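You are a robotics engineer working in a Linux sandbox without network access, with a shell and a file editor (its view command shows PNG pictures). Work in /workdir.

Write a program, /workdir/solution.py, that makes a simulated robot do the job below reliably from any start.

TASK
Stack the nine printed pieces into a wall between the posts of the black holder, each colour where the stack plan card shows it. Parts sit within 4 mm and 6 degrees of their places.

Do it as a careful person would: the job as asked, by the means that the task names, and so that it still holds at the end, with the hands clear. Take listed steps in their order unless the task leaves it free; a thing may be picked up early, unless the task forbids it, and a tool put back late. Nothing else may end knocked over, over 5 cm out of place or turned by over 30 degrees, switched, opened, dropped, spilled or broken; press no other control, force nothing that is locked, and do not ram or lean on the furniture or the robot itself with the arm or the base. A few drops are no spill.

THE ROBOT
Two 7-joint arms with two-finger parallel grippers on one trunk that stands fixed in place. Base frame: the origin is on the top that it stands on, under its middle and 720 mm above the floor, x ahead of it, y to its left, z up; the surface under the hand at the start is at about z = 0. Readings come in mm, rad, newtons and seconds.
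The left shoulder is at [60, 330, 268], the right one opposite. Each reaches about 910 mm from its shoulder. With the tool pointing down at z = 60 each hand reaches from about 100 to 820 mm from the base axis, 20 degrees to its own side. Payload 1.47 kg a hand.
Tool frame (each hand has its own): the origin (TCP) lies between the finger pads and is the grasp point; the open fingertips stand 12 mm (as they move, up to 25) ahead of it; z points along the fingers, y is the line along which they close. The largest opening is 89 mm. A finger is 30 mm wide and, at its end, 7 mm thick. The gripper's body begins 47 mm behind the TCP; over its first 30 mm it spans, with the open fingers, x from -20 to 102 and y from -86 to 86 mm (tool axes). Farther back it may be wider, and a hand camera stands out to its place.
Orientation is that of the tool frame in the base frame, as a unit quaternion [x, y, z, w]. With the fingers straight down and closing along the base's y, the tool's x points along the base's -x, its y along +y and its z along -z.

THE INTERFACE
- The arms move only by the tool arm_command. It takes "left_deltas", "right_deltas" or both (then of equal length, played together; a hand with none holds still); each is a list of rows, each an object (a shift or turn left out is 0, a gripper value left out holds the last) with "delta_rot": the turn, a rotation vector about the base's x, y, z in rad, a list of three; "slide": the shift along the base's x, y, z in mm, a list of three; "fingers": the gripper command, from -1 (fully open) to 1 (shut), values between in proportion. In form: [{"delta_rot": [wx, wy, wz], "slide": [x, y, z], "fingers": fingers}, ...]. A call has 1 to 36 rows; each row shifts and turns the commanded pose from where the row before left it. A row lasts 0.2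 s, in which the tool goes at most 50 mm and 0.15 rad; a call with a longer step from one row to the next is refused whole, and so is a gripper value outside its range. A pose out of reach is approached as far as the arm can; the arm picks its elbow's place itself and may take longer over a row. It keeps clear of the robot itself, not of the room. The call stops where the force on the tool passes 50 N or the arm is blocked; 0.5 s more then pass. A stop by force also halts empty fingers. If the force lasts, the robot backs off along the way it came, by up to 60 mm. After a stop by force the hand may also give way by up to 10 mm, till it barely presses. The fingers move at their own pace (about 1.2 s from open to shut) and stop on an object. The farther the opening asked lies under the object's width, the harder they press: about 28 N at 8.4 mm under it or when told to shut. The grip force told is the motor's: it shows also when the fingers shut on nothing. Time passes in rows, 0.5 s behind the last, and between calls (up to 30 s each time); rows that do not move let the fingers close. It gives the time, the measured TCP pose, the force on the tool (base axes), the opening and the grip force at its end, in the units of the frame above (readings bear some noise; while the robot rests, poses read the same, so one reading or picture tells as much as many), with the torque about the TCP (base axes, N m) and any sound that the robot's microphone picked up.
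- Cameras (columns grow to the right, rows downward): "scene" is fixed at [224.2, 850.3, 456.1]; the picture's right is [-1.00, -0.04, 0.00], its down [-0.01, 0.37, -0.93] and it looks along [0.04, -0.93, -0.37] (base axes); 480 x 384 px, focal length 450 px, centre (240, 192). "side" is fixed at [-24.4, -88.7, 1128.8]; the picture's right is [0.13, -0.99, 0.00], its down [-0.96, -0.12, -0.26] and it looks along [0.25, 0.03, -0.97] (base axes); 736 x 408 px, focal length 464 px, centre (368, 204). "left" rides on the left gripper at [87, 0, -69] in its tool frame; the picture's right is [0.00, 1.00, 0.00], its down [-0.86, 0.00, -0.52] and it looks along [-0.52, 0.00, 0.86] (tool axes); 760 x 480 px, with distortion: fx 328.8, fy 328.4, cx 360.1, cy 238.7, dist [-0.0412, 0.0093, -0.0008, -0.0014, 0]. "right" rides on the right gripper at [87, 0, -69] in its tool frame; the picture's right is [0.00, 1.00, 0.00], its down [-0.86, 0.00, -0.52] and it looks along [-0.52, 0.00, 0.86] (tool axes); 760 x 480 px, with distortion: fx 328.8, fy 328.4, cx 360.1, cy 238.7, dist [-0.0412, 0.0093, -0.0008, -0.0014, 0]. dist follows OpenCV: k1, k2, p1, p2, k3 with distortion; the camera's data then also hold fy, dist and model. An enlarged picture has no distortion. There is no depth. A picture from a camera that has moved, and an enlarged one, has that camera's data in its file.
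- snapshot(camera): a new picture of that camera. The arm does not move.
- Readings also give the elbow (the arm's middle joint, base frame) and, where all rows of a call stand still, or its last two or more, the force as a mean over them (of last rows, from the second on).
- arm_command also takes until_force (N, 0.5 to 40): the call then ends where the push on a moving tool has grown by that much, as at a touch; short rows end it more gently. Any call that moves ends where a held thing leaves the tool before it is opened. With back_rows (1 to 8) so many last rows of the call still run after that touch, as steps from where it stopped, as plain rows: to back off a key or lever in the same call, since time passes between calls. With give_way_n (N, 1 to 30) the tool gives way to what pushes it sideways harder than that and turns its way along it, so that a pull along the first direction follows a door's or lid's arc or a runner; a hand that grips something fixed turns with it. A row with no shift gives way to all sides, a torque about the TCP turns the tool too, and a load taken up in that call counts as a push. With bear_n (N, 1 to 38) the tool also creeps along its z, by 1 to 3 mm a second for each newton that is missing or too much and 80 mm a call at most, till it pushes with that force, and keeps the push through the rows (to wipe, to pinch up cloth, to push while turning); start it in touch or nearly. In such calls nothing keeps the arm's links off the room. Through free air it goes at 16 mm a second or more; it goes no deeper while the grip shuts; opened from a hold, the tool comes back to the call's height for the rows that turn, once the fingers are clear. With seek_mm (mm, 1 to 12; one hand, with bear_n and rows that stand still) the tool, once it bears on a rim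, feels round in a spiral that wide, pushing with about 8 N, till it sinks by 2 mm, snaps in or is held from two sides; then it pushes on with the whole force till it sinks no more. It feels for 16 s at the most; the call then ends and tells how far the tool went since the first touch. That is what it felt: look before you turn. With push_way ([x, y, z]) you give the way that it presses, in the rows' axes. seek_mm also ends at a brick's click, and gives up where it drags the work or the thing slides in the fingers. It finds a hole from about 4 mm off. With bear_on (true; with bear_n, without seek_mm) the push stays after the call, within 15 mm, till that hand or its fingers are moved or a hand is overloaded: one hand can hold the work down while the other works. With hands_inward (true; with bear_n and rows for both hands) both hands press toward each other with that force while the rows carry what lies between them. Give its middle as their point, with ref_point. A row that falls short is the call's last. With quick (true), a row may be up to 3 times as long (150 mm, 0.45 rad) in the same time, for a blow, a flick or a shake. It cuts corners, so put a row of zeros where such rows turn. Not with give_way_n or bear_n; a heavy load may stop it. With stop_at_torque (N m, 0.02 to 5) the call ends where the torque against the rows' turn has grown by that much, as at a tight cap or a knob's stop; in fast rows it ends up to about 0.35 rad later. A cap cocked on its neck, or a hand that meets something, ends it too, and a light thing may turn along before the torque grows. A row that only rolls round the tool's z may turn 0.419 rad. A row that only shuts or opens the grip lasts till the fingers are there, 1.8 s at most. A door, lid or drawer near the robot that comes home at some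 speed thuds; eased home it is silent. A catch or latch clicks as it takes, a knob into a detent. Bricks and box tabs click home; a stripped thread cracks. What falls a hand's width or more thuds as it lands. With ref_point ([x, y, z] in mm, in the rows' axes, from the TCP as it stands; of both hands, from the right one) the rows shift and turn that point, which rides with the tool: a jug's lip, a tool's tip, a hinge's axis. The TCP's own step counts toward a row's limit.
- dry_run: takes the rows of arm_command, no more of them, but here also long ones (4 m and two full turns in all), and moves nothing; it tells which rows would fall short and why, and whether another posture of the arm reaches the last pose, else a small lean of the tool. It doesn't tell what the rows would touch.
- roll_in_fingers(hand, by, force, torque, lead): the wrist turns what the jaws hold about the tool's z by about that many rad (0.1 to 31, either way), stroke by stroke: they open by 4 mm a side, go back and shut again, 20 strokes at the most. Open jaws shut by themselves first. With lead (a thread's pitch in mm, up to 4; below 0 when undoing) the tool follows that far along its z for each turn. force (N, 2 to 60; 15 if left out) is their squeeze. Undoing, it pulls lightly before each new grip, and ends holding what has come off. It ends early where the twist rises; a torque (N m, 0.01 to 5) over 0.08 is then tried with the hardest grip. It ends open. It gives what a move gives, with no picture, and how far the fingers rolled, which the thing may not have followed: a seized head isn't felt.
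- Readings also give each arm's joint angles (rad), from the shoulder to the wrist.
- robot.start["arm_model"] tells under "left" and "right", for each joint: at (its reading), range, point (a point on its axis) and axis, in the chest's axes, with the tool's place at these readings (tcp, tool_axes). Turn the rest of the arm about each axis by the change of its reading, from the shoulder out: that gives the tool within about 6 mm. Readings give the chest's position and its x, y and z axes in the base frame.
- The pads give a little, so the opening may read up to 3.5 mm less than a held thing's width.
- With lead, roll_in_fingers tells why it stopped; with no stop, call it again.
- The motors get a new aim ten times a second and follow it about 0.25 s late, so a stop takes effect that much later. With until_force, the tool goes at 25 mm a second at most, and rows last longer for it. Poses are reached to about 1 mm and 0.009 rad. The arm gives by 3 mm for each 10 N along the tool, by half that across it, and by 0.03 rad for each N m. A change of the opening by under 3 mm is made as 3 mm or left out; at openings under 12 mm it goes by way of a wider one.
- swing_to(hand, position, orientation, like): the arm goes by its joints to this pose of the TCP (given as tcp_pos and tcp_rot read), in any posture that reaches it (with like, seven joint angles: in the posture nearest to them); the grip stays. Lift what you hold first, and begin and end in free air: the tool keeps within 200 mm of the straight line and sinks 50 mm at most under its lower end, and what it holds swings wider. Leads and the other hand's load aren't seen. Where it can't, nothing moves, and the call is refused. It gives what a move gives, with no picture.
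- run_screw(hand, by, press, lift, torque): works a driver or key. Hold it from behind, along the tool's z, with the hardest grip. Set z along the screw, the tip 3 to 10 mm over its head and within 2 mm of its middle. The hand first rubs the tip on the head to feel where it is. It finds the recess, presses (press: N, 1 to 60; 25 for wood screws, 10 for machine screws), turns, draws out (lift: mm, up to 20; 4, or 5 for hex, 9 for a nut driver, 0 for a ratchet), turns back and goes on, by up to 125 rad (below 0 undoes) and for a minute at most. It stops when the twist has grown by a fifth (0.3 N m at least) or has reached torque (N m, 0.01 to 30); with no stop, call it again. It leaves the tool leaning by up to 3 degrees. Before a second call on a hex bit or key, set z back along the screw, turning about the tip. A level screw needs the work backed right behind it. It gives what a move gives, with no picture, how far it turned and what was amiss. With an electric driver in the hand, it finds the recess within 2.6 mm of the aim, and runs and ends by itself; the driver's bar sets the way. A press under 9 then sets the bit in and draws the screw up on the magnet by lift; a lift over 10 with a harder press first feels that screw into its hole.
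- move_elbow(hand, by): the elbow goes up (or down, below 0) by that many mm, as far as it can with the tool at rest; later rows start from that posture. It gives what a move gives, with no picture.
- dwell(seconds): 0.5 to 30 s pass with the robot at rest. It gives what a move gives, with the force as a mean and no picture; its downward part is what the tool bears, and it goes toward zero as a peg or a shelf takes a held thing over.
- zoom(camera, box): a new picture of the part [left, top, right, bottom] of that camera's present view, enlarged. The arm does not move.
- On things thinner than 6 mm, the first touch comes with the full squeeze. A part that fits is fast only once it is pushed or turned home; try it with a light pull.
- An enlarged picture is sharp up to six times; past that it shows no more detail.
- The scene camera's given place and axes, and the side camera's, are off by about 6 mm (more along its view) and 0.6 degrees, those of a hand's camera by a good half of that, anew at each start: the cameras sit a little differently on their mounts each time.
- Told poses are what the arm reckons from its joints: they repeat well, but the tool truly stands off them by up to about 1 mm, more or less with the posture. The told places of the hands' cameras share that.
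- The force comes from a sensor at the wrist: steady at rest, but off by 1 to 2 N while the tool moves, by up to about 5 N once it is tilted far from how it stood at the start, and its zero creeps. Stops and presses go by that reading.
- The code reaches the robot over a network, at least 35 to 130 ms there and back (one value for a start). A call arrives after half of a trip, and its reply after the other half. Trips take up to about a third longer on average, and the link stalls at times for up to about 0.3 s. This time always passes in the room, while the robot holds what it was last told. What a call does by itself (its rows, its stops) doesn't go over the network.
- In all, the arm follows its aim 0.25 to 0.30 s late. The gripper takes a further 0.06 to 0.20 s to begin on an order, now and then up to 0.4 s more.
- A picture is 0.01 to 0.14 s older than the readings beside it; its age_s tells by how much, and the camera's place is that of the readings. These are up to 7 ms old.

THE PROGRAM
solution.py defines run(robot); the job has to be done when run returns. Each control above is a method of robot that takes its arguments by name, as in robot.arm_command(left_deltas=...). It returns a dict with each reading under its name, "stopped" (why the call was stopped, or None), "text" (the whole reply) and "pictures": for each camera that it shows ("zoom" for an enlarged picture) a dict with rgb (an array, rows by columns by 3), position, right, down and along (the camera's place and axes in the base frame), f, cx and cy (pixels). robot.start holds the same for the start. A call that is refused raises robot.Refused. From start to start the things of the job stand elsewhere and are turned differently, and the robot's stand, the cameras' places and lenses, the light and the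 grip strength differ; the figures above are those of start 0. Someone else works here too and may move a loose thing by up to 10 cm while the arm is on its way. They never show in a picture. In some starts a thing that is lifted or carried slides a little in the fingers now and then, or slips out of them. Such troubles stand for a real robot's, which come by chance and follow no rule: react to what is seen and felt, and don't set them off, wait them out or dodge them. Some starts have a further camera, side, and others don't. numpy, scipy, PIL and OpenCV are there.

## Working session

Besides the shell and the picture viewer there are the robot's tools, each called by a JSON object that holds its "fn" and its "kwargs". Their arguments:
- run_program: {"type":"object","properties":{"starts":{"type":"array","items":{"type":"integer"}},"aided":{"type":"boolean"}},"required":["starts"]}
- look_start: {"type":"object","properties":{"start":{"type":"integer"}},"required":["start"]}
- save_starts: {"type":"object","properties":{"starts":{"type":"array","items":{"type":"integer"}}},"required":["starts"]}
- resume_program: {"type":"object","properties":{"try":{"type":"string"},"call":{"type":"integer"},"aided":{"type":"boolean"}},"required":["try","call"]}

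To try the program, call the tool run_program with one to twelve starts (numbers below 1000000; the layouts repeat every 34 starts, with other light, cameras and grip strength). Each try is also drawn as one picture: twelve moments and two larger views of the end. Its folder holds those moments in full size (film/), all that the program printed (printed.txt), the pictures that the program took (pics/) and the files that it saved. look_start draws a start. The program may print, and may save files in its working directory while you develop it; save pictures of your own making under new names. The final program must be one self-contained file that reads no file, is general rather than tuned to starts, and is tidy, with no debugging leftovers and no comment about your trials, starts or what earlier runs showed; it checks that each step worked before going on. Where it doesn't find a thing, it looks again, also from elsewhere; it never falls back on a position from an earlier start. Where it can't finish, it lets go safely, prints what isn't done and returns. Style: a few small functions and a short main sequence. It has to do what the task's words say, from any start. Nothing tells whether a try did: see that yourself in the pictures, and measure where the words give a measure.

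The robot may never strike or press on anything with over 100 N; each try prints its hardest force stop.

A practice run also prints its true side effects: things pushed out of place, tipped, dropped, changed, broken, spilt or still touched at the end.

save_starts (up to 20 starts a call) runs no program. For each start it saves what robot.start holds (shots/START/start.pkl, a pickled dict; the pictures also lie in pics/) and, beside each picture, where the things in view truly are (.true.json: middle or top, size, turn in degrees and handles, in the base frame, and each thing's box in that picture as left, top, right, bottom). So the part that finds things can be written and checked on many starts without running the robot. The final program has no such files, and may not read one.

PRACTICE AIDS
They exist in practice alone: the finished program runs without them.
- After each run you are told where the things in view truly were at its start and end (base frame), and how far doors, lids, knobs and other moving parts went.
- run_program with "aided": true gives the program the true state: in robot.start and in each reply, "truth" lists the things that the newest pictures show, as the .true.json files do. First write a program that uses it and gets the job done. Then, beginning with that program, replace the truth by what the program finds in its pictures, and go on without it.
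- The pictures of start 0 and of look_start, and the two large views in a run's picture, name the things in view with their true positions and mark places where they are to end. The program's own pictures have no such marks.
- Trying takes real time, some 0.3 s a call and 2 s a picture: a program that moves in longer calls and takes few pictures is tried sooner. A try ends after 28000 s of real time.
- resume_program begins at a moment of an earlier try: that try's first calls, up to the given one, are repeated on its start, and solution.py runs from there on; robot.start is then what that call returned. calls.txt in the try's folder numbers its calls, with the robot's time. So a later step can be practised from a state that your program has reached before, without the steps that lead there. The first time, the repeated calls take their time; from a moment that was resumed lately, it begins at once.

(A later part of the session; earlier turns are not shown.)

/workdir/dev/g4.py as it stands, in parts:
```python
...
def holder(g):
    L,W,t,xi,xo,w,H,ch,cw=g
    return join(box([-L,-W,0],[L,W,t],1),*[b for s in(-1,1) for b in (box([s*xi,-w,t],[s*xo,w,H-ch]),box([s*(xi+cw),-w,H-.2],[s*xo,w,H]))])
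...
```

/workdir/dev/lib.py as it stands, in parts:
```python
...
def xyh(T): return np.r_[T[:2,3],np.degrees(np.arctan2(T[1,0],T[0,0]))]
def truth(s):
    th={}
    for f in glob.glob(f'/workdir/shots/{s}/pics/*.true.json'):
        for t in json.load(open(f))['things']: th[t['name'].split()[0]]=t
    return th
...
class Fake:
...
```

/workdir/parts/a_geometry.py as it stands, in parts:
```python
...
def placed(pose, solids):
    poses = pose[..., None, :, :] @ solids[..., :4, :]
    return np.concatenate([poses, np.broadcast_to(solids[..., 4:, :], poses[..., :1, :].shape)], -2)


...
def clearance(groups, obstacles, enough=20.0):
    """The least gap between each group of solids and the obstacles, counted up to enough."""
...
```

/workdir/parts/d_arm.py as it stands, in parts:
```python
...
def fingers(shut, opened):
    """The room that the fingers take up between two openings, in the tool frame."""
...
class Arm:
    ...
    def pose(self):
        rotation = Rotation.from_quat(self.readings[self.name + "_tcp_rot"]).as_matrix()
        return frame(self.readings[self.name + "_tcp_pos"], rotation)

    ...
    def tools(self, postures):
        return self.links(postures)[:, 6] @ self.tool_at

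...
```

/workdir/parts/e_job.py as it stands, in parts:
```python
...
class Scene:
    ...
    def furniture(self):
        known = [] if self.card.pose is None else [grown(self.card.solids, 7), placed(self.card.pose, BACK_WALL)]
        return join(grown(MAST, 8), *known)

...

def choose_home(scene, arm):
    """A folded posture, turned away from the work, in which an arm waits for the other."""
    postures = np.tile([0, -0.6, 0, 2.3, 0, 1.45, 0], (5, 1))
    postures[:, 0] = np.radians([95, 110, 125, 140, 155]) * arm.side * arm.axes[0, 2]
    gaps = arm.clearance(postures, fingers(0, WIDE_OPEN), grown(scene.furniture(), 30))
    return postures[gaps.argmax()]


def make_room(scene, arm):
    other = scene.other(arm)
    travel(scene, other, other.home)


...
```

```bash
cd /workdir; cat dev/lib.py dev/t1.py dev/t2.py dev/mont.py; cat solution.py
```

```text
import pickle,time,sys,json,glob,os
os.environ['OMP_NUM_THREADS']=os.environ['OPENBLAS_NUM_THREADS']='1'
_f=f'/tmp/sol_{os.getpid()}.py'
open(_f,'w').write(''.join(open(f).read() for f in sorted(glob.glob('/workdir/parts/[a-z]_*.py'))))
exec(compile(open(_f).read(),_f,'exec'))
np.set_printoptions(precision=1,suppress=True,linewidth=170)
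PAL=np.array([[180,100,255],[0,0,255],[0,128,255],[0,255,255],[0,200,0],[160,160,0],[255,60,0],[160,0,120],[255,255,255],[0,0,0],[90,110,130]],'u1')
PLAN=np.array([[dict(P='purple',T='teal',O='orange',K='pink',G='green',R='red',B='blue',W='white',Y='yellow')[c] for c in r] for r in['PTTTTOOOK','PPGRROKKK','PBGGRRWYY','BBBGWWWYY']])
def xyh(T): return np.r_[T[:2,3],np.degrees(np.arctan2(T[1,0],T[0,0]))]
def truth(s):
    th={}
    for f in glob.glob(f'/workdir/shots/{s}/pics/*.true.json'):
        for t in json.load(open(f))['things']: th[t['name'].split()[0]]=t
    return th
def true_pose(pc,t):
    cc=corners(pc.shape).reshape(-1,3)
    return shift(*t['centre'][:2],13.5)@turn('z',t['yaw'])@turn('x',-90)@frame(-(cc.min(0)+cc.max(0))/2)
class Fake:
    class Refused(Exception): pass
    def __init__(s,start): s.start=start; s.swings=0; s.t=0
    def swing_to(s,hand,position,orientation,like):
        s.swings+=1
        return {'stopped':None,hand+'_tcp_pos':position,hand+'_tcp_rot':orientation,hand+'_joint angles':like}
import pickle,time,sys,json,glob
exec(''.join(open(f'parts/{n}.py').read() for n in('a_geometry','b_shapes','c_vision')))
np.set_printoptions(precision=1,suppress=True,linewidth=170)
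from col import truth
PAL=np.array([[180,100,255],[0,0,255],[0,128,255],[0,255,255],[0,200,0],[160,160,0],[255,60,0],[160,0,120],[255,255,255],[0,0,0],[90,110,130]],'u1')
def xyh(T): return np.r_[T[:2,3],np.degrees(np.arctan2(T[1,0],T[0,0]))]
ims=[];L={}
for s in range(int(sys.argv[1]),int(sys.argv[2])):
    d=pickle.load(open(f'shots/{s}/start.pkl','rb'));th=truth(s);t=time.time();V={}
    for c,p in d['pictures'].items():
        bl=MAST
        if c in('left','right'):
            bl=join(bl,placed(frame(d[c+'_tcp_pos'],Rotation.from_quat(d[c+'_tcp_rot']).as_matrix()),join(*[box((-19,k*41,-60),(19,k*62,15)) for k in(-1,1)])))
        if c!='side': V[c]=View(p,table_colour(p['rgb']),bl)
    vs=list(V.values());card=Thing('white',CARD,find_card(vs))
    if card.pose is None: print(s,'no card');continue
    H=find_holder(vs,card);plan=read_plan(vs,card);t1=time.time()-t
    e=xyh(card.pose@shift(y=96.5))-np.r_[th['stack']['centre'][:2],th['stack']['yaw']] if 'stack' in th else None
    out=''
    P=np.array([[dict(P='purple',T='teal',O='orange',K='pink',G='green',R='red',B='blue',W='white',Y='yellow')[c] for c in r] for r in['PTTTTOOOK','PPGRROKKK','PBGGRRWYY','BBBGWWWYY']])
    for c in('left','right'):
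        for col in COLOURS:
            pc=piece_from_plan(col,P);T=find_piece(V[c],pc,join(grown(card.solids,6),placed(card.pose,BACK_WALL),Thing('black',HOLDER,H).solids))
            if T is not None:
                cc=corners(pc.shape).reshape(-1,3);er=apply(T,(cc.min(0)+cc.max(0))[None]/2)[0]-th[col]['centre'];out+=' %s%.0f/%.0f'%(col[:2],length(er),abs((xyh(T)[2]-th[col]['yaw']+45)%90-45))+('' if abs(T[2,1])>.9 else 'UP')
    print(s,e,None if H is None else xyh(H),plan is not None and (plan==P).all(),'%.1f %.1f'%(t1,time.time()-t-t1),out)
    L[s]=(card.pose,H)
    if s in(3,9,10,13): ims+=[PAL[V[c].labels] for c in('left','right')]
pickle.dump(L,open('dev/layouts.pkl','wb'))
if ims: cv2.imwrite('dev/m.png',cv2.resize(np.vstack([np.hstack(ims[i:i+4]) for i in(0,4)]),None,fx=.6,fy=.6,interpolation=cv2.INTER_AREA))
from lib import *
L=pickle.load(open('dev/layouts.pkl','rb'))
def setq(arm,q): arm.swing(q); arm.robot.swings-=1
for s in map(int,sys.argv[1:]):
    if s not in L: continue
    rb=Fake(pickle.load(open(f'shots/{s}/start.pkl','rb')));sc=Scene(rb);sc.card.pose,sc.holder.pose=L[s];th=truth(s)
    sc.pieces=[piece_from_plan(c,PLAN) for c in 'teal purple orange pink red white yellow green blue'.split()]
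    for p in sc.pieces: p.pose=true_pose(p,th[p.colour])
    sc.area=Delaunay(np.vstack([corners(p.solids).reshape(-1,3)[:,:2] for p in sc.pieces+[sc.card]]+[a.shoulder[:2] for a in sc.arms]))
    for a in sc.arms: a.home=choose_home(sc,a)
    out='';t0=time.time();tp=0
    for p in sc.pieces:
        G=make_grips(p.shape);out+=' '+p.colour[:2]+':'
        try:
          for k in range(5):
            t=time.time();m=plan_move(sc,p,G);tp+=time.time()-t;arm=m.arm;make_room(sc,arm)
            wall=m.target is None;tg=sc.holder.pose@p.slot if wall else m.target
            T0=(p.pose@m.grip['pose'])[None];T1=(tg@m.grip['pose'])[None];q0=arm.solve(T0)[0];q1=arm.solve(T1)[0]
            out+='%s%d/%d'%(arm.name[0].upper() if wall else arm.name[0],*[round(np.degrees(np.arccos(-T[0,2,2]*.99999))) for T in(T0,T1)])
            arm.readings[arm.name+'_gripper_width']=m.grip['width']+PLAY
            travel(sc,arm,arm.solve(T0@shift(z=-BACK_OFF),q0)[0][0]);arm.readings[arm.name+'_gripper_width']=m.grip['width']
            setq(arm,arm.solve(shift(z=LIFT)@T0,q0)[0][0]);p.pose=shift(z=LIFT)@p.pose
            travel(sc,arm,arm.solve(way_out(sc,p,wall)[-1]@T1,q1)[0][0],p)
            setq(arm,arm.solve(T1@shift(z=-BACK_OFF),q1)[0][0]);p.pose=tg
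            if wall: break
        except Trouble as e: out+='!!'+str(e)
        p.seated=True;p.pose=sc.holder.pose@p.slot
    print(s,'%.0f/%.0fs'%(tp,time.time()-t0),rb.swings,out,flush=True)
import sys,cv2,numpy as np
# usage: mont.py out cols width files...
out,cols,w=sys.argv[1],int(sys.argv[2]),int(sys.argv[3])
ims=[cv2.imread(f) for f in sys.argv[4:]]
ims=[cv2.resize(i,(w,int(i.shape[0]*w/i.shape[1])),interpolation=cv2.INTER_AREA) for i in ims]
h=max(i.shape[0] for i in ims)
ims=[np.pad(i,((0,h-i.shape[0]),(0,0),(0,0))) for i in ims]
while len(ims)%cols: ims.append(np.zeros_like(ims[0]))
cv2.imwrite(out,np.vstack([np.hstack(ims[i:i+cols]) for i in range(0,len(ims),cols)]))
import numpy as np, pickle, time
from scipy.spatial.transform import Rotation as Rot
def pose(r,h): return np.array(r[h+'_tcp_pos'],float), Rot.from_quat(r[h+'_tcp_rot']).as_matrix()
def down(yaw,tilt=0):
    return (Rot.from_euler('z',yaw,degrees=True)*Rot.from_euler('y',180+tilt,degrees=True)).as_matrix()
def rows_to(p0,R0,p,R,f=None,step=40,turn=0.13):
    w=Rot.from_matrix(R@R0.T).as_rotvec(); d=np.array(p,float)-p0
    n=max(1,int(np.ceil(max(np.linalg.norm(d)/step,np.linalg.norm(w)/turn))))
    row={'slide':(d/n).tolist(),'delta_rot':(w/n).tolist()}
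    if f is not None: row['fingers']=f
    return [dict(row) for _ in range(n)]
class B:
    def __init__(s,robot): s.r=robot; s.last=robot.start; s.log=[]
    def go(s,h,p,R,f=None,step=40,**k):
        p0,R0=pose(s.last,h); t=time.time()
        s.last=s.r.arm_command(**{h+'_deltas':rows_to(p0,R0,p,R,f,step)},**k)
        p1,R1=pose(s.last,h)
        print('go',h,np.round(p,1),'err',np.round(p1-p,2),np.round(Rot.from_matrix(R1@R.T).as_rotvec(),4),s.last['stopped'],list(s.last.get('pictures',{})),'t',s.last['time_s'],'real %.1f'%(time.time()-t))
        return s.last
    def snap(s,c,box=None,tag=''):
        t=time.time()
        r=s.r.snapshot(camera=c) if box is None else s.r.zoom(camera=c,box=box)
        p=list(r['pictures'].values())[0]
        s.log.append((tag,c,p,{k:v for k,v in s.last.items() if k!='pictures'},r.get('truth')))
        print('snap',c,box,p['rgb'].shape,'real %.1f'%(time.time()-t))
        return r
    def save(s): pickle.dump(s.log,open('log.pkl','wb'))
def T(p=(0,0,0),R=np.eye(3)):
    M=np.eye(4);M[:3,:3]=R;M[:3,3]=p;return M
class Kin:
    def __init__(s,start,h):
        m=start['arm_model'][h]; c=np.array([0,0,268.])
        s.at=np.array(m['at']); s.lo,s.hi=np.array(m['range']).T
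        s.pt=np.array(m['point'])+c; s.ax=np.array(m['axis']); s.ax/=np.linalg.norm(s.ax,axis=1)[:,None]
        s.tool=T(np.array(m['tcp'])+c,Rot.from_matrix(np.array(m['tool_axes']).T).as_matrix())
    def links(s,q):
        out=[];M=np.tile(np.eye(4),(len(q),1,1))
        for j in range(7):
            S=np.tile(np.eye(4),(len(q),1,1))
            S[:,:3,:3]=Rot.from_rotvec(np.outer(q[:,j]-s.at[j],s.ax[j])).as_matrix()
            S[:,:3,3]=s.pt[j]-S[:,:3,:3]@s.pt[j]
            M=M@S;out.append(M)
        return np.stack(out,1)
    def ik(s,G,q,n=60):
        q=q.copy()
        for _ in range(n):
            L=s.links(q);M=L[:,6]@s.tool
            a=np.einsum('njab,jb->nja',L[...,:3,:3],s.ax);p=np.einsum('njab,jb->nja',L[...,:3,:3],s.pt)+L[...,:3,3]
            J=np.concatenate([np.cross(a,M[:,None,:3,3]-p)/300,a],2)
            e=np.c_[(G[...,:3,3]-M[:,:3,3])/300,Rot.from_matrix(G[...,:3,:3]@M[:,:3,:3].transpose(0,2,1)).as_rotvec()]
            d=(J@np.linalg.solve(J.transpose(0,2,1)@J+1e-3*np.eye(6),e[...,None]))[...,0]
            q=np.clip(q+d/np.maximum(1,abs(d).max(1)/.4)[:,None],s.lo+.1,s.hi-.1)
        return q,np.linalg.norm(e,axis=1)<2e-3
CAM=T([87,0,-69],np.array([[0,1,0],[-.8556,0,-.5176],[-.5176,0,.8556]]).T)
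def look(eye,at,dn):
    z=np.array(at,float)-eye;z/=np.linalg.norm(z);x=np.cross(dn,z);x/=np.linalg.norm(x)
    return T(eye,np.c_[x,np.cross(z,x),z])@np.linalg.inv(CAM)
def swing(b,h,G):
    k=Kin(b.r.start,h);q0=np.array(b.last[h+'_joint angles'])
    rng=np.random.default_rng(0)
    az=np.arctan2(*(G[:2,3]-k.pt[0,:2])[::-1])*k.ax[0,2]
    nom=np.array([az,-.3,0,2,0,1.4,0])
    q,ok=k.ik(G,nom+rng.normal(size=(200,7))*[.5,.3,.4,.3,.7,.4,2])
    if not ok.any(): print('no ik',h,G[:3,3]); return False
    q=q[ok];q=q[np.argmin((((q-nom)*[1,1,1,1,.5,.5,.1])**2).sum(1))]
    t=time.time();t0=b.last['time_s']
    try: b.last=b.r.swing_to(hand=h,position=G[:3,3].tolist(),orientation=Rot.from_matrix(G[:3,:3]).as_quat().tolist(),like=q.tolist())
    except b.r.Refused as e: print('refused',h,G[:3,3].round(),e); return False
    p,R=pose(b.last,h)
    print('swing',h,G[:3,3].round(),'dq',np.round(q-q0,2),'qerr',np.round(b.last[h+'_joint angles']-q,3),'perr',(p-G[:3,3]).round(1),b.last['stopped'],'sim %.1f real %.1f'%(b.last['time_s']-t0,time.time()-t))
    return True
def zoom_at(b,cam,X,half,tag):
    p=b.r.start['pictures'][cam];d=np.array(X)-p['position'];z=d@p['along']
    u,v=p['cx']+p['f']*(d@p['right'])/z,p['cy']+p['f']*(d@p['down'])/z;r=half*p['f']/z
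    H,W=p['rgb'].shape[:2]
    b.snap(cam,[int(max(0,u-r)),int(max(0,v-r)),int(min(W,u+r)),int(min(H,v+r))],tag)
def probe(b,h,d):
    r=b.r.dry_run(**{h+'_deltas':[{'slide':list(map(float,d))}]}); print('probe',h,pose(b.last,h)[0],d,r['text'][:150])
def run(robot):
    np.set_printoptions(suppress=True,linewidth=200)
    b=B(robot)
    swing(b,'left',T([330,180,130],down(180)))
    zoom_at(b,'scene',[330,180,250],150,'side')
    swing(b,'left',T([330,180,130],down(90)))
    zoom_at(b,'scene',[330,180,250],150,'front')
    b.last=robot.arm_command(left_deltas=[{'fingers':0.4}])
    zoom_at(b,'scene',[330,180,250],150,'front27')
    for yaw in (180,90,10):
        swing(b,'left',T([330,330,60],down(yaw))); print(yaw); probe(b,'left',[-270,0,0]); probe(b,'left',[0,0,-100])
    for t in (15,30,45):
        swing(b,'left',T([330,330,60],down(180,-t))); print('tilt',t,pose(b.last,'left')[1][:,2]); probe(b,'left',[-270,0,0])
    swing(b,'left',T([330,200,250],down(180)))
    for z in (250,60):
      for yaw in (180,90):
        swing(b,'left',T([170,0,z],down(yaw))); print(yaw); probe(b,'left',[-170,0,0])
    swing(b,'left',T([170,0,250],down(90)))
    swing(b,'left',T([400,0,330],down(180)))
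    probe(b,'left',[150,-330,0])
    b.snap('scene');b.snap('side')
    zoom_at(b,'scene',[0,0,130],150,'mast')
    b.save()
```

```bash
cd /workdir; python dev/mont.py dev/m.png 2 760 start0/pics/000_scene.png start0/pics/000_side.png start0/pics/000_left.png start0/pics/000_right.png; cat shots/0/pics/000_side.true.json | head -c 1500; ls runs/005_start0; cat runs/005_start0/calls.txt | head -20
```

```text
{"time_s": 0.0, "things": [{"name": "teal straight piece", "centre": [460.0, 143.0, 14.0], "size": [111.0, 27.0, 27.0], "yaw": -71.0, "tilt": 0, "foot_top_z": [0.0, 27.0], "box": [281, 113, 326, 134]}, {"name": "purple t-shaped piece", "centre": [166.0, -403.0, 14.0], "size": [55.0, 83.0, 27.0], "yaw": 24.0, "tilt": 0, "foot_top_z": [0.0, 27.0], "box": [497, 250, 530, 270]}, {"name": "orange l-shaped piece", "centre": [328.0, 180.0, 14.0], "size": [83.0, 55.0, 27.0], "yaw": 111.0, "tilt": 0, "foot_top_z": [0.0, 27.0], "box": [262, 154, 300, 179]}, {"name": "pink l-shaped piece", "centre": [330.0, -452.0, 14.0], "size": [83.0, 55.0, 27.0], "yaw": -109.0, "tilt": 0, "foot_top_z": [0.0, 27.0], "box": [514, 182, 553, 218]}, {"name": "red zigzag piece", "centre": [174.0, -249.0, 14.0], "size": [83.0, 55.0, 27.0], "yaw": -126.0, "tilt": 0, "foot_top_z": [0.0, 27.0], "box": [423, 238, 465, 263]}, {"name": "green zigzag piece", "centre": [404.0, 315.0, 14.0], "size": [55.0, 83.0, 27.0], "yaw": 5.0, "tilt": 0, "foot_top_z": [0.0, 27.0], "box": [217, 123, 252, 148]}, {"name": "blue t-shaped piece", "centre": [238.0, 303.0, 14.0], "size": [83.0, 55.0, 27.0], "yaw": 177.0, "tilt": 0, "foot_top_z": [0.0, 27.0], "box": [212, 180, 242, 216]}, {"name": "white l-shaped piece", "centre": [349.0, -296.0, 14.0], "size": [83.0, 55.0, 27.0], "yaw": 94.0, "tilt": 0, "foot_top_z": [0.0,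 27.0], "box": [452, 172, 487, 198]}, {"name": "yellow square piece", "centre": [173.0, 156.0, 14.0], "size": [55.0calls.txt
film
film.png
log.pkl
pics
printed.txt
solution.py
1 4.4 s swing_to
2 4.4 s zoom
3 7.1 s swing_to
4 7.1 s zoom
5 8.7 s arm_command
6 8.8 s zoom
7 10.9 s swing_to
8 10.9 s dry_run
9 11.0 s dry_run
10 13.6 s swing_to
11 13.7 s dry_run
12 13.7 s dry_run
13 16.1 s swing_to
14 16.2 s dry_run
15 16.2 s dry_run
16 20.4 s swing_to
17 20.4 s dry_run
18 21.8 s swing_to
19 21.8 s dry_run
20 23.0 s swing_to
```

View /workdir/dev/m.png

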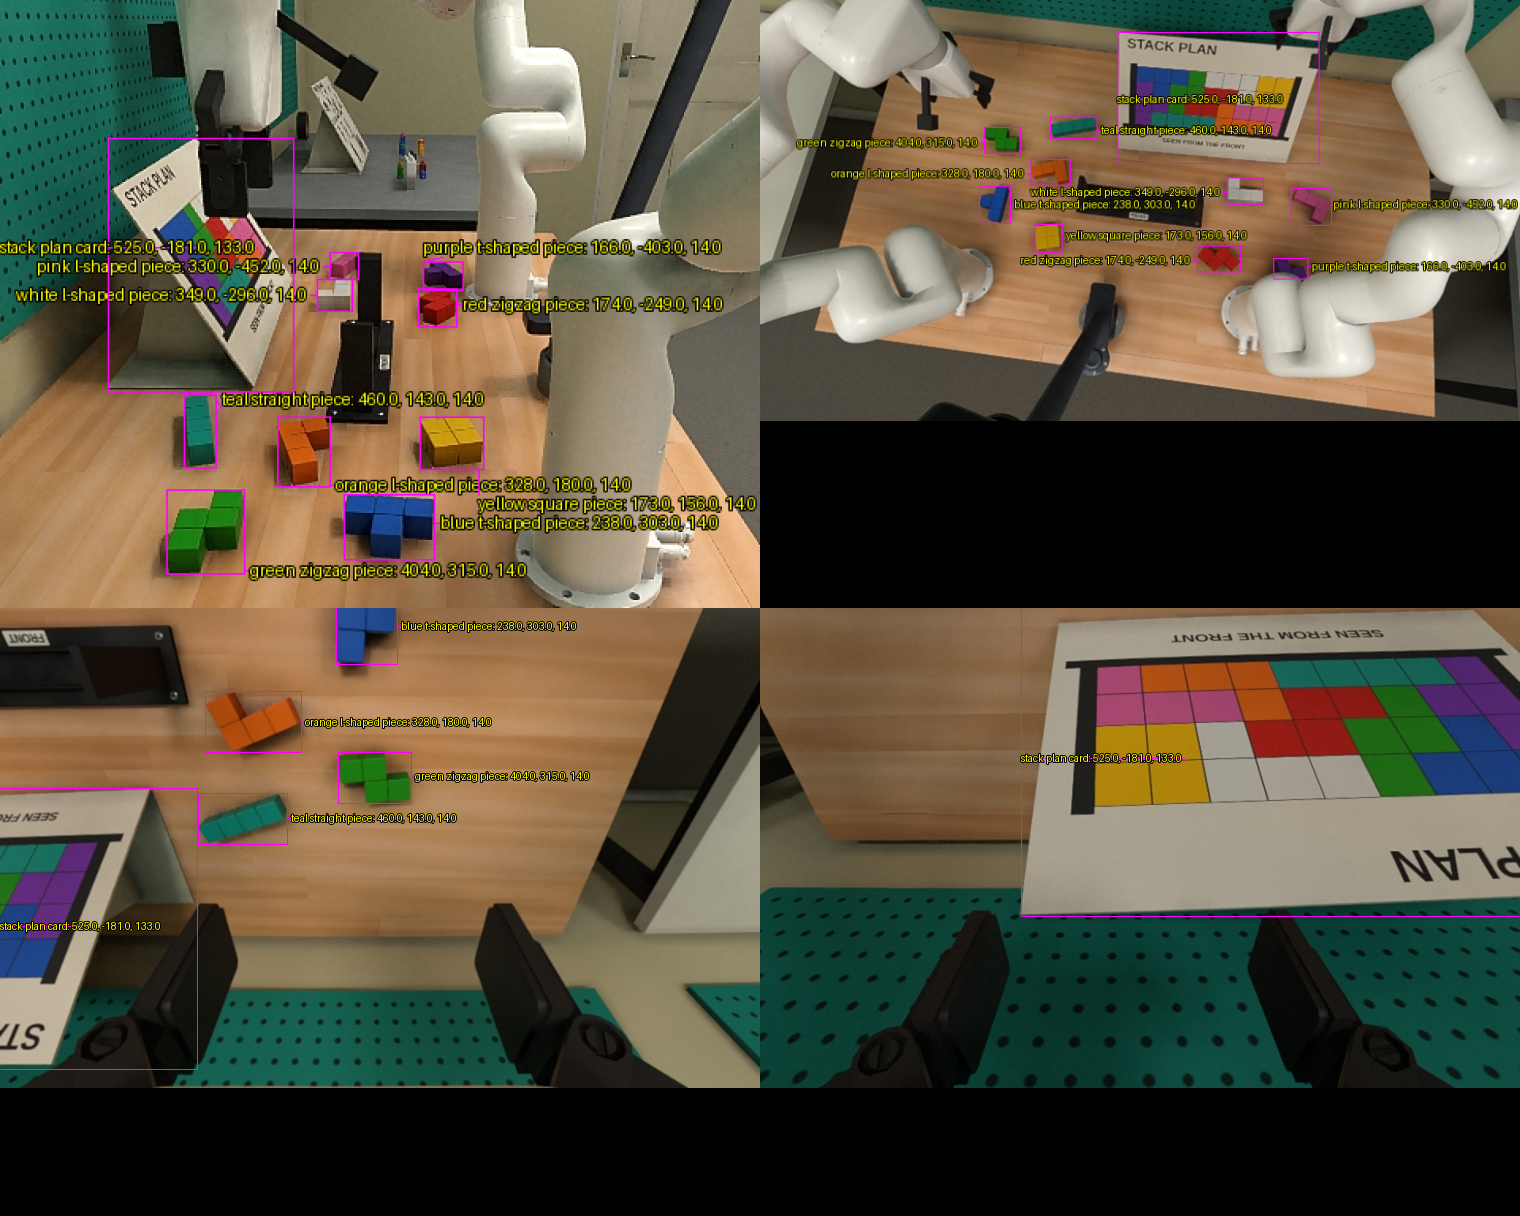

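```bash
cd /workdir; cat > dev/t3.py <<'E'
from lib import *
L=pickle.load(open('dev/layouts.pkl','rb'))
for s in map(int,sys.argv[1:]):
    if s not in L: continue
    rb=Fake(pickle.load(open(f'shots/{s}/start.pkl','rb')));sc=Scene(rb);sc.card.pose,sc.holder.pose=L[s];th=truth(s)
    print(s,xyh(sc.card.pose),xyh(sc.holder.pose))
    for a in sc.arms:
        a.home=choose_home(sc,a)
        for q in (a.posture,a.home):
            print(' ',a.name,q,a.tools(q[None])[0,:3,3],{n:a.clearance(q[None],fingers(88,88),o).round(0)[0] for n,o in dict(card=sc.card.solids,wall=placed(sc.card.pose,BACK_WALL[:1]),up=placed(sc.card.pose,BACK_WALL[1:]),mast=MAST).items()})
E
python dev/t3.py 0 1 3 4 7 9 10 13 20 29 31 2>&1 | sed 's/np.float64//g'; python dev/mont.py dev/m.png 4 480 shots/{3,7,9,13}/pics/000_{scene,side,left,right}.png 2>&1 | tail -1; ls shots/{3,7,9,13}/pics/*.png
```

```text
0 [ 430.  -187.4  -87.2] [281.4 -55.  -87.7]
  left [ 0.9 -0.8 -0.5  2.3 -0.4  1.6 -2.6] [356.2 295.5 329.7] {'card': (20.0), 'wall': (20.0), 'up': (20.0), 'mast': (20.0)}
  left [-1.7 -0.6  0.   2.3  0.   1.4  0. ] [ 33.8 630.3 324.9] {'card': (20.0), 'wall': (20.0), 'up': (20.0), 'mast': (20.0)}
  right [ 1.8 -0.5 -1.5  1.7 -0.5  1.5 -2.8] [ 549.7 -331.1  329.7] {'card': (20.0), 'wall': (20.0), 'up': (-24.0), 'mast': (20.0)}
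  right [-1.7 -0.6  0.   2.3  0.   1.4  0. ] [  33.7 -630.3  324.9] {'card': (20.0), 'wall': (20.0), 'up': (20.0), 'mast': (20.0)}
1 [ 473.8 -103.8  -92.3] [281.4 -58.8 -88.6]
  left [ 0.9 -0.7 -0.3  2.1 -0.2  1.7 -2.5] [309.6 241.  400.6] {'card': (20.0), 'wall': (20.0), 'up': (20.0), 'mast': (20.0)}
  left [-1.7 -0.6  0.   2.3  0.   1.4  0. ] [ 33.8 630.3 324.9] {'card': (20.0), 'wall': (20.0), 'up': (20.0), 'mast': (20.0)}
  right [ 1.6 -1.  -0.9  1.9 -0.8  1.9 -2.4] [ 434.2 -330.3  356.7] {'card': (20.0), 'wall': (20.0), 'up': (20.0), 'mast': (20.0)}
  right [-1.7 -0.6  0.   2.3  0.   1.4  0. ] [  33.8 -630.3  324.9] {'card': (20.0), 'wall': (20.0), 'up': (20.0), 'mast': (20.0)}
3 [ 520.    50.  -134.5] [ 367.6  187.6 -134.6]
  left [-1.  -0.4  0.2  1.9  0.1  1.6  2.4] [353.9 549.1 394.7] {'card': (20.0), 'wall': (20.0), 'up': (20.0), 'mast': (20.0)}
  left [-1.7 -0.6  0.   2.3  0.   1.4  0. ] [ 33.8 630.4 324.8] {'card': (20.0), 'wall': (20.0), 'up': (20.0), 'mast': (20.0)}
  right [ 0.8  0.2  0.1  1.5 -0.   1.5 -2.2] [384.2  75.5 357.8] {'card': (20.0), 'wall': (20.0), 'up': (20.0), 'mast': (20.0)}
  right [-2.2 -0.6  0.   2.3  0.   1.4  0. ] [-112.7 -576.8  324.8] {'card': (20.0), 'wall': (20.0), 'up': (20.0), 'mast': (20.0)}
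4 [520.  355.  -90.9] [328.8 305.  -87.7]
  left [-1.5 -0.3 -0.1  2.1 -0.   1.3  1.6] [ 68.5 730.3 298. ] {'card': (20.0), 'wall': (20.0), 'up': (20.0), 'mast': (20.0)}
  left [-1.7 -0.6  0.   2.3  0.   1.4  0. ] [ 33.9 630.2 324.8] {'card': (20.0), 'wall': (20.0), 'up': (20.0), 'mast': (20.0)}
  right [ 0.9 -0.1  0.1  1.7  0.   1.5 -2.2] [315.9  51.7 380.7] {'card': (20.0), 'wall': (20.0), 'up': (20.0), 'mast': (20.0)}
  right [-1.7 -0.6  0.   2.3  0.   1.4  0. ] [  33.8 -630.4  324.8] {'card': (20.0), 'wall': (20.0), 'up': (20.0), 'mast': (20.0)}
7 [511.2 -72.4 -46.9] [ 373.8 -181.2  -47.3]
  left [ 0.7  0.2  0.1  1.5 -0.   1.5 -2.4] [461.5 -31.1 336.8] {'card': (20.0), 'wall': (20.0), 'up': (20.0), 'mast': (20.0)}
  left [-2.2 -0.6  0.   2.3  0.   1.4  0. ] [-112.8  576.9  324.9] {'card': (20.0), 'wall': (20.0), 'up': (20.0), 'mast': (20.0)}
  right [-1.1 -0.4  0.5  2.2  0.2  1.3  2.4] [ 377.3 -518.2  297.2] {'card': (20.0), 'wall': (20.0), 'up': (20.0), 'mast': (20.0)}
  right [-1.7 -0.6  0.   2.3  0.   1.4  0. ] [  33.9 -630.2  324.9] {'card': (20.0), 'wall': (20.0), 'up': (20.0), 'mast': (20.0)}
9 [ 515.    46.2 -132.7] [ 370.  190. -135.]
  left [-0.7 -0.3  0.3  2.1  0.1  1.3  2.7] [427.5 478.3 300.1] {'card': (20.0), 'wall': (20.0), 'up': (20.0), 'mast': (20.0)}
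  left [-1.7 -0.6  0.   2.3  0.   1.4  0. ] [ 33.8 630.2 324.8] {'card': (20.0), 'wall': (20.0), 'up': (20.0), 'mast': (20.0)}
  right [ 0.8  0.1  0.1  1.7 -0.   1.4 -2.3] [388.1  51.1 315.4] {'card': (20.0), 'wall': (20.0), 'up': (20.0), 'mast': (20.0)}
  right [-2.2 -0.6  0.   2.3  0.   1.4  0. ] [-113.  -577.1  324.8] {'card': (20.0), 'wall': (20.0), 'up': (20.0), 'mast': (20.0)}
10 [530.  212.4 -90. ] [336.4 192.6 -89.5]
  left [-0.9 -0.4  0.3  1.9  0.1  1.6  2.5] [372.6 528.  389.3] {'card': (20.0), 'wall': (20.0), 'up': (20.0), 'mast': (20.0)}
  left [-1.7 -0.6  0.   2.3  0.   1.4  0. ] [ 33.8 630.5 324.9] {'card': (20.0), 'wall': (20.0), 'up': (20.0), 'mast': (20.0)}
  right [ 0.6  0.2  0.2  1.4 -0.   1.6 -2.4] [462.8  10.9 368.8] {'card': (20.0), 'wall': (20.0), 'up': (20.0), 'mast': (20.0)}
  right [-1.7 -0.6  0.   2.3  0.   1.4  0. ] [  33.9 -630.1  324.9] {'card': (20.0), 'wall': (20.0), 'up': (20.0), 'mast': (20.0)}
13 [ 551.2   93.8 -134. ] [ 377.4  192.6 -130.4]
  left [-1.3 -0.3  0.7  1.9  0.2  1.6  2.5] [419.4 497.9 382.3] {'card': (20.0), 'wall': (20.0), 'up': (20.0), 'mast': (20.0)}
  left [-1.7 -0.6  0.   2.3  0.   1.4  0. ] [ 33.9 630.2 324.6] {'card': (20.0), 'wall': (20.0), 'up': (20.0), 'mast': (20.0)}
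  right [ 0.5  0.2  0.2  1.6 -0.   1.4 -2.4] [462.6  10.6 320.4] {'card': (20.0), 'wall': (20.0), 'up': (20.0), 'mast': (20.0)}
  right [-2.2 -0.6  0.   2.3  0.   1.4  0. ] [-112.7 -577.   324.8] {'card': (20.0), 'wall': (20.0), 'up': (20.0), 'mast': (20.0)}
20 [ 518.8   47.6 -138.3] [ 376.2  182.6 -136. ]
  left [-0.7 -0.6  0.2  2.1  0.1  1.7  2.6] [315.5 450.8 401.7] {'card': (20.0), 'wall': (20.0), 'up': (20.0), 'mast': (20.0)}
  left [-1.7 -0.6  0.   2.3  0.   1.4  0. ] [ 33.6 630.6 324.7] {'card': (20.0), 'wall': (20.0), 'up': (20.0), 'mast': (20.0)}
  right [ 0.8  0.1  0.1  1.6 -0.   1.4 -2.2] [385.1  68.4 332.6] {'card': (20.0), 'wall': (20.0), 'up': (20.0), 'mast': (20.0)}
  right [-2.4 -0.6  0.   2.3  0.   1.4  0. ] [-171.  -523.4  324.7] {'card': (20.0), 'wall': (20.0), 'up': (20.0), 'mast': (20.0)}
29 [ 591.2  130.  -134.1] [ 371.4  196.2 -136. ]
  left [-0.9 -0.3  0.5  2.2  0.2  1.3  2.6] [419.5 484.2 292.5] {'card': (20.0), 'wall': (20.0), 'up': (20.0), 'mast': (20.0)}
  left [-1.7 -0.6  0.   2.3  0.   1.4  0. ] [ 33.6 630.3 324.6] {'card': (20.0), 'wall': (20.0), 'up': (20.0), 'mast': (20.0)}
  right [ 0.8 -0.1  0.1  1.7  0.   1.6 -2.2] [319.   31.4 393.9] {'card': (20.0), 'wall': (20.0), 'up': (20.0), 'mast': (20.0)}
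  right [-2.2 -0.6  0.   2.3  0.   1.4  0. ] [-112.8 -576.9  324.7] {'card': (20.0), 'wall': (20.0), 'up': (20.0), 'mast': (20.0)}
31 [ 477.6   30.  -136.4] [ 382.4  190.  -130.4]
  left [-1.  -0.4  0.3  2.1  0.1  1.5  2.4] [363.6 527.4 346.6] {'card': (20.0), 'wall': (20.0), 'up': (20.0), 'mast': (20.0)}
  left [-1.7 -0.6  0.   2.3  0.   1.4  0. ] [ 33.7 630.4 324.8] {'card': (20.0), 'wall': (20.0), 'up': (20.0), 'mast': (20.0)}
  right [ 0.7  0.   0.1  1.7 -0.   1.4 -2.3] [390.1  35.4 333.1] {'card': (20.0), 'wall': (20.0), 'up': (20.0), 'mast': (20.0)}
  right [-2.4 -0.6  0.   2.3  0.   1.4  0. ] [-171.  -523.5  325. ] {'card': (20.0), 'wall': (20.0), 'up': (20.0), 'mast': (20.0)}
shots/13/pics/000_left.png
shots/13/pics/000_right.png
shots/13/pics/000_scene.png
shots/13/pics/000_side.png
shots/3/pics/000_left.png
shots/3/pics/000_right.png
shots/3/pics/000_scene.png
shots/3/pics/000_side.png
shots/7/pics/000_left.png
shots/7/pics/000_right.png
shots/7/pics/000_scene.png
shots/7/pics/000_side.png
shots/9/pics/000_left.png
shots/9/pics/000_right.png
shots/9/pics/000_scene.png
shots/9/pics/000_side.png
```

View /workdir/dev/m.png

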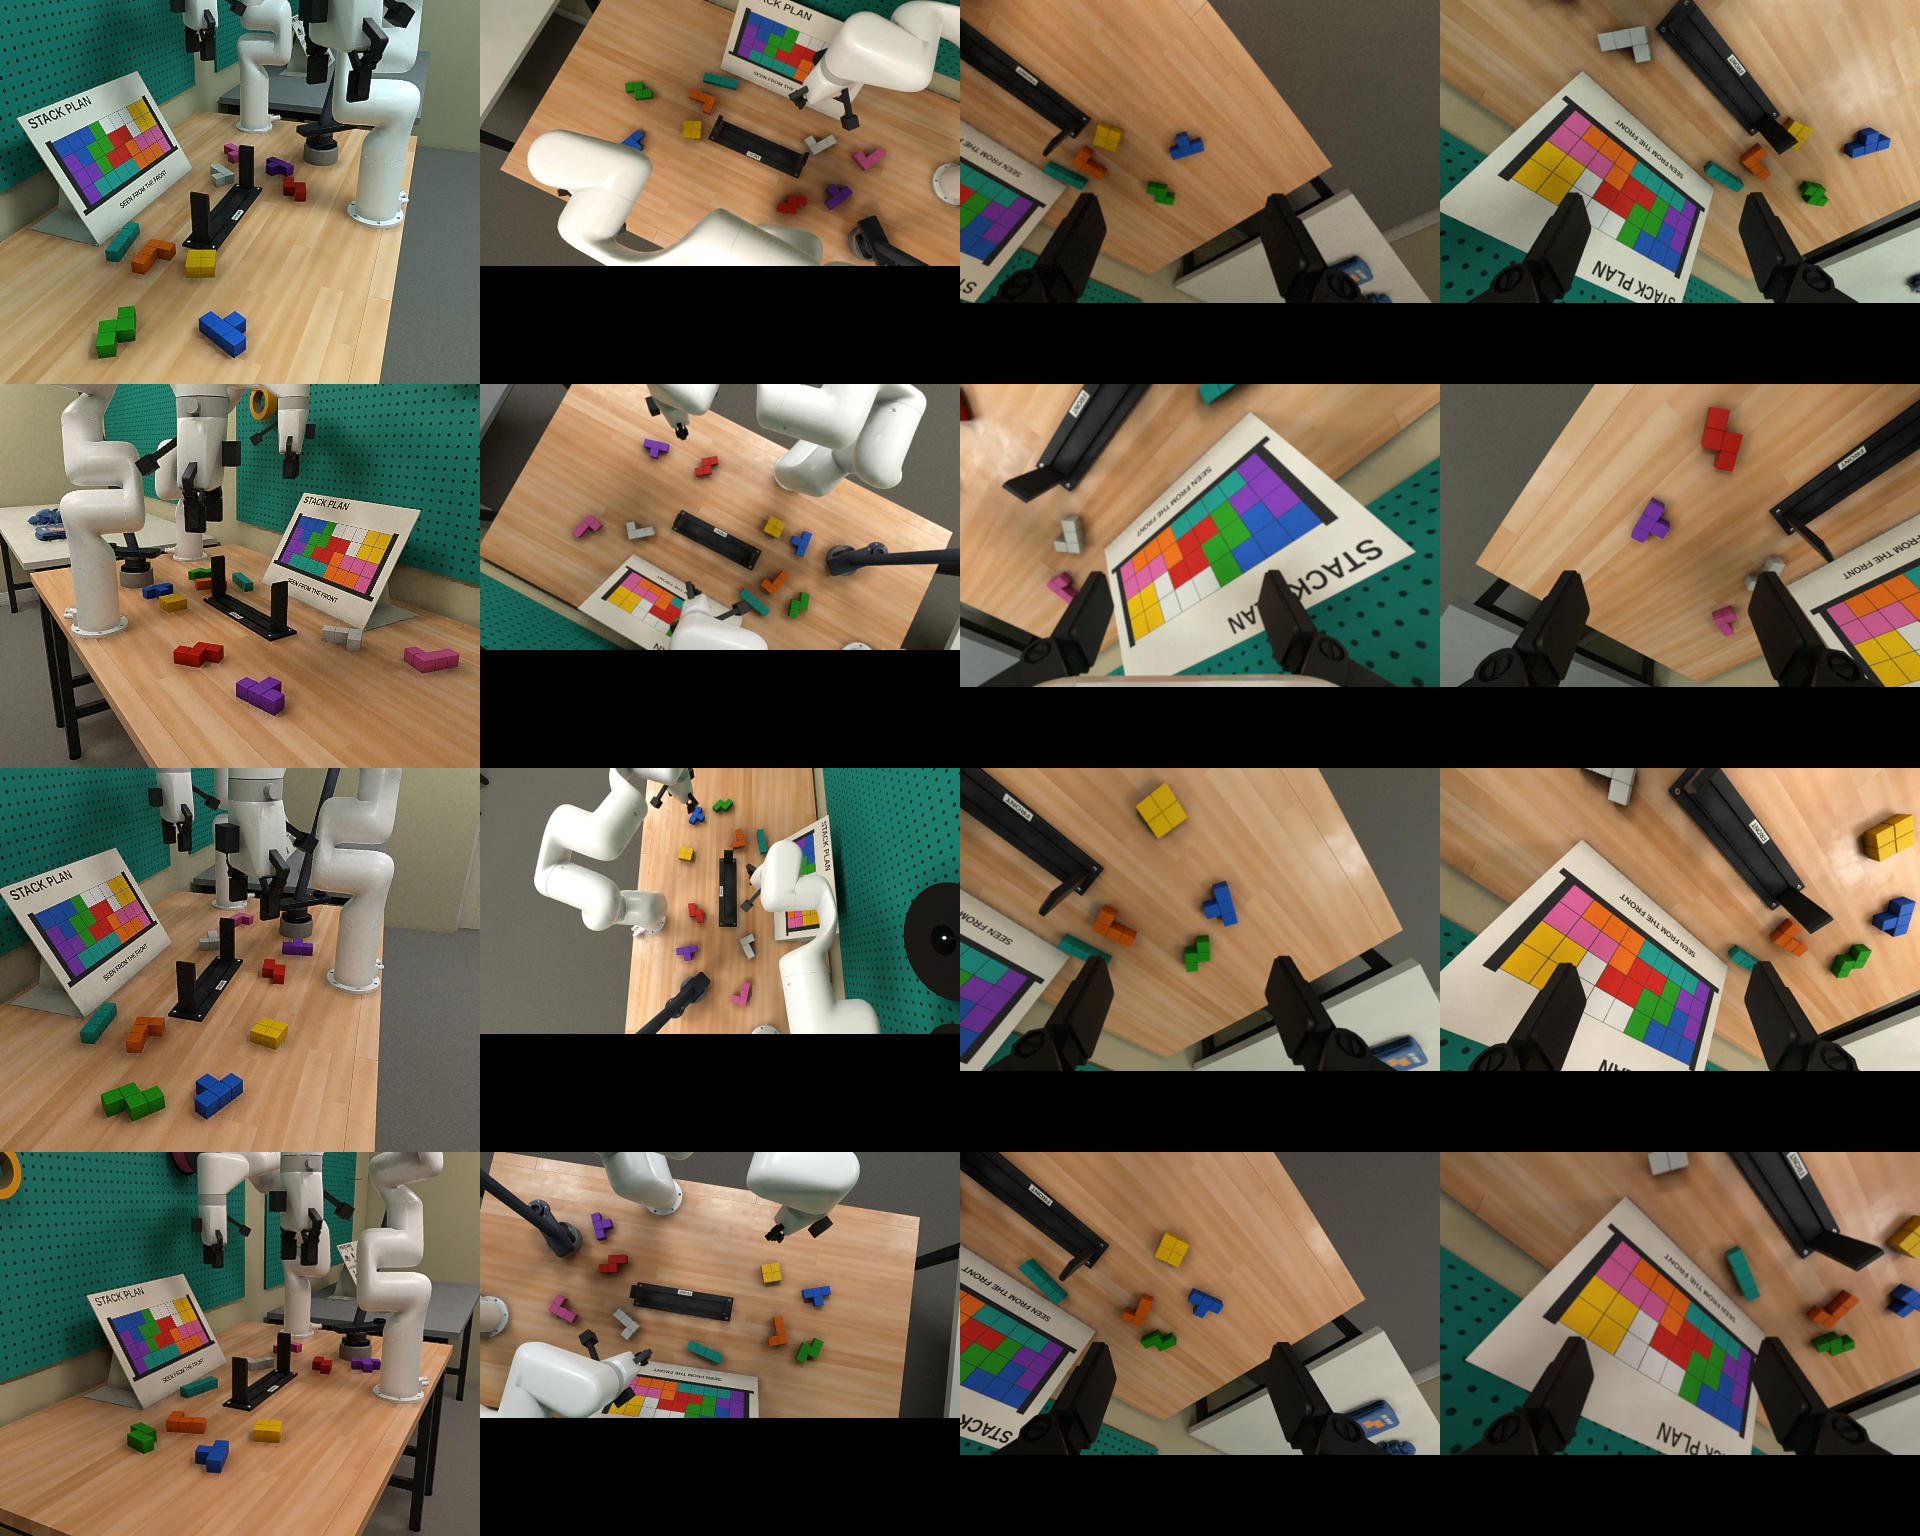

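```bash
cd /workdir; python - <<'E'
import re
p='parts/e_job.py';s=open(p).read()
a=s.index('def choose_home');b=s.index('def make_room')
s=s[:a]+'''def choose_home(scene, arm):
    """A folded posture in which an arm waits: turned outward if the room allows, else facing the holder."""
    toward = scene.holder.pose[:3, 3] - arm.shoulder
    postures = np.tile([0, -0.75, 0, 2.35, 0, 1.55, 0], (20, 1))
    postures[:, 0] = np.linspace(np.arctan2(toward[1], toward[0]), 1.6 * arm.side, 20) * arm.axes[0, 2]
    gaps = arm.clearance(postures, fingers(0, WIDE_OPEN), scene.furniture())
    return postures[-1 if gaps[5:].min() > 15 else gaps.argmax()]


'''+s[b:]
open(p,'w').write(s)
E
python dev/t3.py 0 3 7 20 31 2>&1 | sed 's/np.float64//g'; (python dev/t2.py 0 3 7 20 & python dev/t2.py 1 4 31 10; wait)
```

```text
0 [ 430.  -187.4  -87.2] [281.4 -55.  -87.7]
  left [ 0.9 -0.8 -0.5  2.3 -0.4  1.6 -2.6] [356.2 295.5 329.7] {'card': (20.0), 'wall': (20.0), 'up': (20.0), 'mast': (20.0)}
  left [-1.6 -0.8  0.   2.4  0.   1.6  0. ] [ 52.5 587.1 338.3] {'card': (20.0), 'wall': (20.0), 'up': (20.0), 'mast': (20.0)}
  right [ 1.8 -0.5 -1.5  1.7 -0.5  1.5 -2.8] [ 549.7 -331.1  329.7] {'card': (20.0), 'wall': (20.0), 'up': (-24.0), 'mast': (20.0)}
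  right [-1.6 -0.8  0.   2.4  0.   1.6  0. ] [  52.5 -587.1  338.3] {'card': (20.0), 'wall': (20.0), 'up': (20.0), 'mast': (20.0)}
3 [ 520.    50.  -134.5] [ 367.6  187.6 -134.6]
  left [-1.  -0.4  0.2  1.9  0.1  1.6  2.4] [353.9 549.1 394.7] {'card': (20.0), 'wall': (20.0), 'up': (20.0), 'mast': (20.0)}
  left [-1.6 -0.8  0.   2.4  0.   1.6  0. ] [ 52.6 587.2 338.3] {'card': (20.0), 'wall': (20.0), 'up': (20.0), 'mast': (20.0)}
  right [ 0.8  0.2  0.1  1.5 -0.   1.5 -2.2] [384.2  75.5 357.8] {'card': (20.0), 'wall': (20.0), 'up': (20.0), 'mast': (20.0)}
  right [ 1.  -0.8  0.   2.4  0.   1.6  0. ] [ 191.4 -108.8  338.2] {'card': (20.0), 'wall': (20.0), 'up': (20.0), 'mast': (20.0)}
7 [511.2 -72.4 -46.9] [ 373.8 -181.2  -47.3]
  left [ 0.7  0.2  0.1  1.5 -0.   1.5 -2.4] [461.5 -31.1 336.8] {'card': (20.0), 'wall': (20.0), 'up': (20.0), 'mast': (20.0)}
  left [ 1.  -0.8  0.   2.4  0.   1.6  0. ] [194.6 110.8 338.3] {'card': (20.0), 'wall': (20.0), 'up': (20.0), 'mast': (20.0)}
  right [-1.1 -0.4  0.5  2.2  0.2  1.3  2.4] [ 377.3 -518.2  297.2] {'card': (20.0), 'wall': (20.0), 'up': (20.0), 'mast': (20.0)}
  right [-1.6 -0.8  0.   2.4  0.   1.6  0. ] [  52.6 -587.   338.4] {'card': (20.0), 'wall': (20.0), 'up': (20.0), 'mast': (20.0)}
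20 [ 518.8   47.6 -138.3] [ 376.2  182.6 -136. ]
  left [-0.7 -0.6  0.2  2.1  0.1  1.7  2.6] [315.5 450.8 401.7] {'card': (20.0), 'wall': (20.0), 'up': (20.0), 'mast': (20.0)}
  left [-1.6 -0.8  0.   2.4  0.   1.6  0. ] [ 52.3 587.4 338.1] {'card': (20.0), 'wall': (20.0), 'up': (20.0), 'mast': (20.0)}
  right [ 0.8  0.1  0.1  1.6 -0.   1.4 -2.2] [385.1  68.4 332.6] {'card': (20.0), 'wall': (20.0), 'up': (20.0), 'mast': (20.0)}
  right [ 0.9 -0.8  0.   2.4  0.   1.6  0. ] [ 223.8 -131.7  338.1] {'card': (20.0), 'wall': (20.0), 'up': (20.0), 'mast': (20.0)}
31 [ 477.6   30.  -136.4] [ 382.4  190.  -130.4]
  left [-1.  -0.4  0.3  2.1  0.1  1.5  2.4] [363.6 527.4 346.6] {'card': (20.0), 'wall': (20.0), 'up': (20.0), 'mast': (20.0)}
  left [-1.6 -0.8  0.   2.4  0.   1.6  0. ] [ 52.5 587.2 338.3] {'card': (20.0), 'wall': (20.0), 'up': (20.0), 'mast': (20.0)}
  right [ 0.7  0.   0.1  1.7 -0.   1.4 -2.3] [390.1  35.4 333.1] {'card': (20.0), 'wall': (20.0), 'up': (20.0), 'mast': (20.0)}
  right [ 1.  -0.8  0.   2.4  0.   1.6  0. ] [ 195.7 -111.4  338.4] {'card': (20.0), 'wall': (20.0), 'up': (20.0), 'mast': (20.0)}
1 10/22s 57  te:l30/60L60/30 pu:r45/45R0/0 or:l45/45L0/0 pi:r30/60R60/30 re:r45/60R45/0 wh:r45/45R45/45 ye:r30/60!!the right arm has no free way gr:l45/60L45/0 bl:r45/60!!the right arm has no free way
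0 11/23s 56  te:l45/45L60/30 pu:r30/60L0/0 or:r45/45R60/30 pi:r45/45R45/45 re:r45/45R0/0 wh:r45/45R45/45 ye:r30/60R0/0!!the right arm has no free way gr:!!the right arm has no free way bl:!!the right arm has no free way
4 13/24s 70  te:l45/45L45/45 pu:l45/45L0/0 or:l45/45L0/0 pi:r60/30L60/30 re:l45/45L15/15 wh:l45/45L45/45 ye:l30/60L0/0 gr:l45/60L30/15 bl:l45/60L30/15
3 13/29s 52  te:l30/60L60/30 pu:r45/45L0/0 or:l30/60L60/30 pi:r15/15r0/0r0/0r0/0r0/0 re:r0/0r45/45R0/0 wh:r45/45L45/45!!the left arm has no free way ye:l30/60!!the left arm has no free way gr:l45/60!!the left arm has no free way bl:l45/60!!the left arm has no free way
31 12/22s 75  te:l30/60L60/30 pu:r60/30L0/0 or:l0/0l0/0l45/45L0/0 pi:l45/45L60/30 re:r45/45R15/15 wh:r45/45R45/45 ye:l45/45L0/0 gr:l45/60L30/15 bl:l45/60L30/15
7 13/23s 70  te:r60/30R60/30 pu:r30/60R0/0 or:l30/60R45/45 pi:r15/15r30/60R60/30 re:r45/45R0/0 wh:r0/0r45/45R60/30 ye:r45/45R0/0 gr:l45/60L45/0 bl:l45/60R30/15
10 14/24s 75  te:l45/45L60/30 pu:l45/45L0/0 or:l0/0l45/45L60/30 pi:r60/30R60/30 re:r45/45L0/0 wh:l30/60L60/30 ye:l30/60L0/0 gr:l45/60L30/15 bl:l30/60L45/45
20 13/23s 65  te:l45/45L45/45 pu:l15/15l45/45L0/0 or:l45/45L0/0 pi:r30/60L45/45 re:r0/0r45/45R0/0 wh:l30/60L45/45 ye:l45/45!!the left arm has no free way gr:l60/52L30/15 bl:l45/60L30/15
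```

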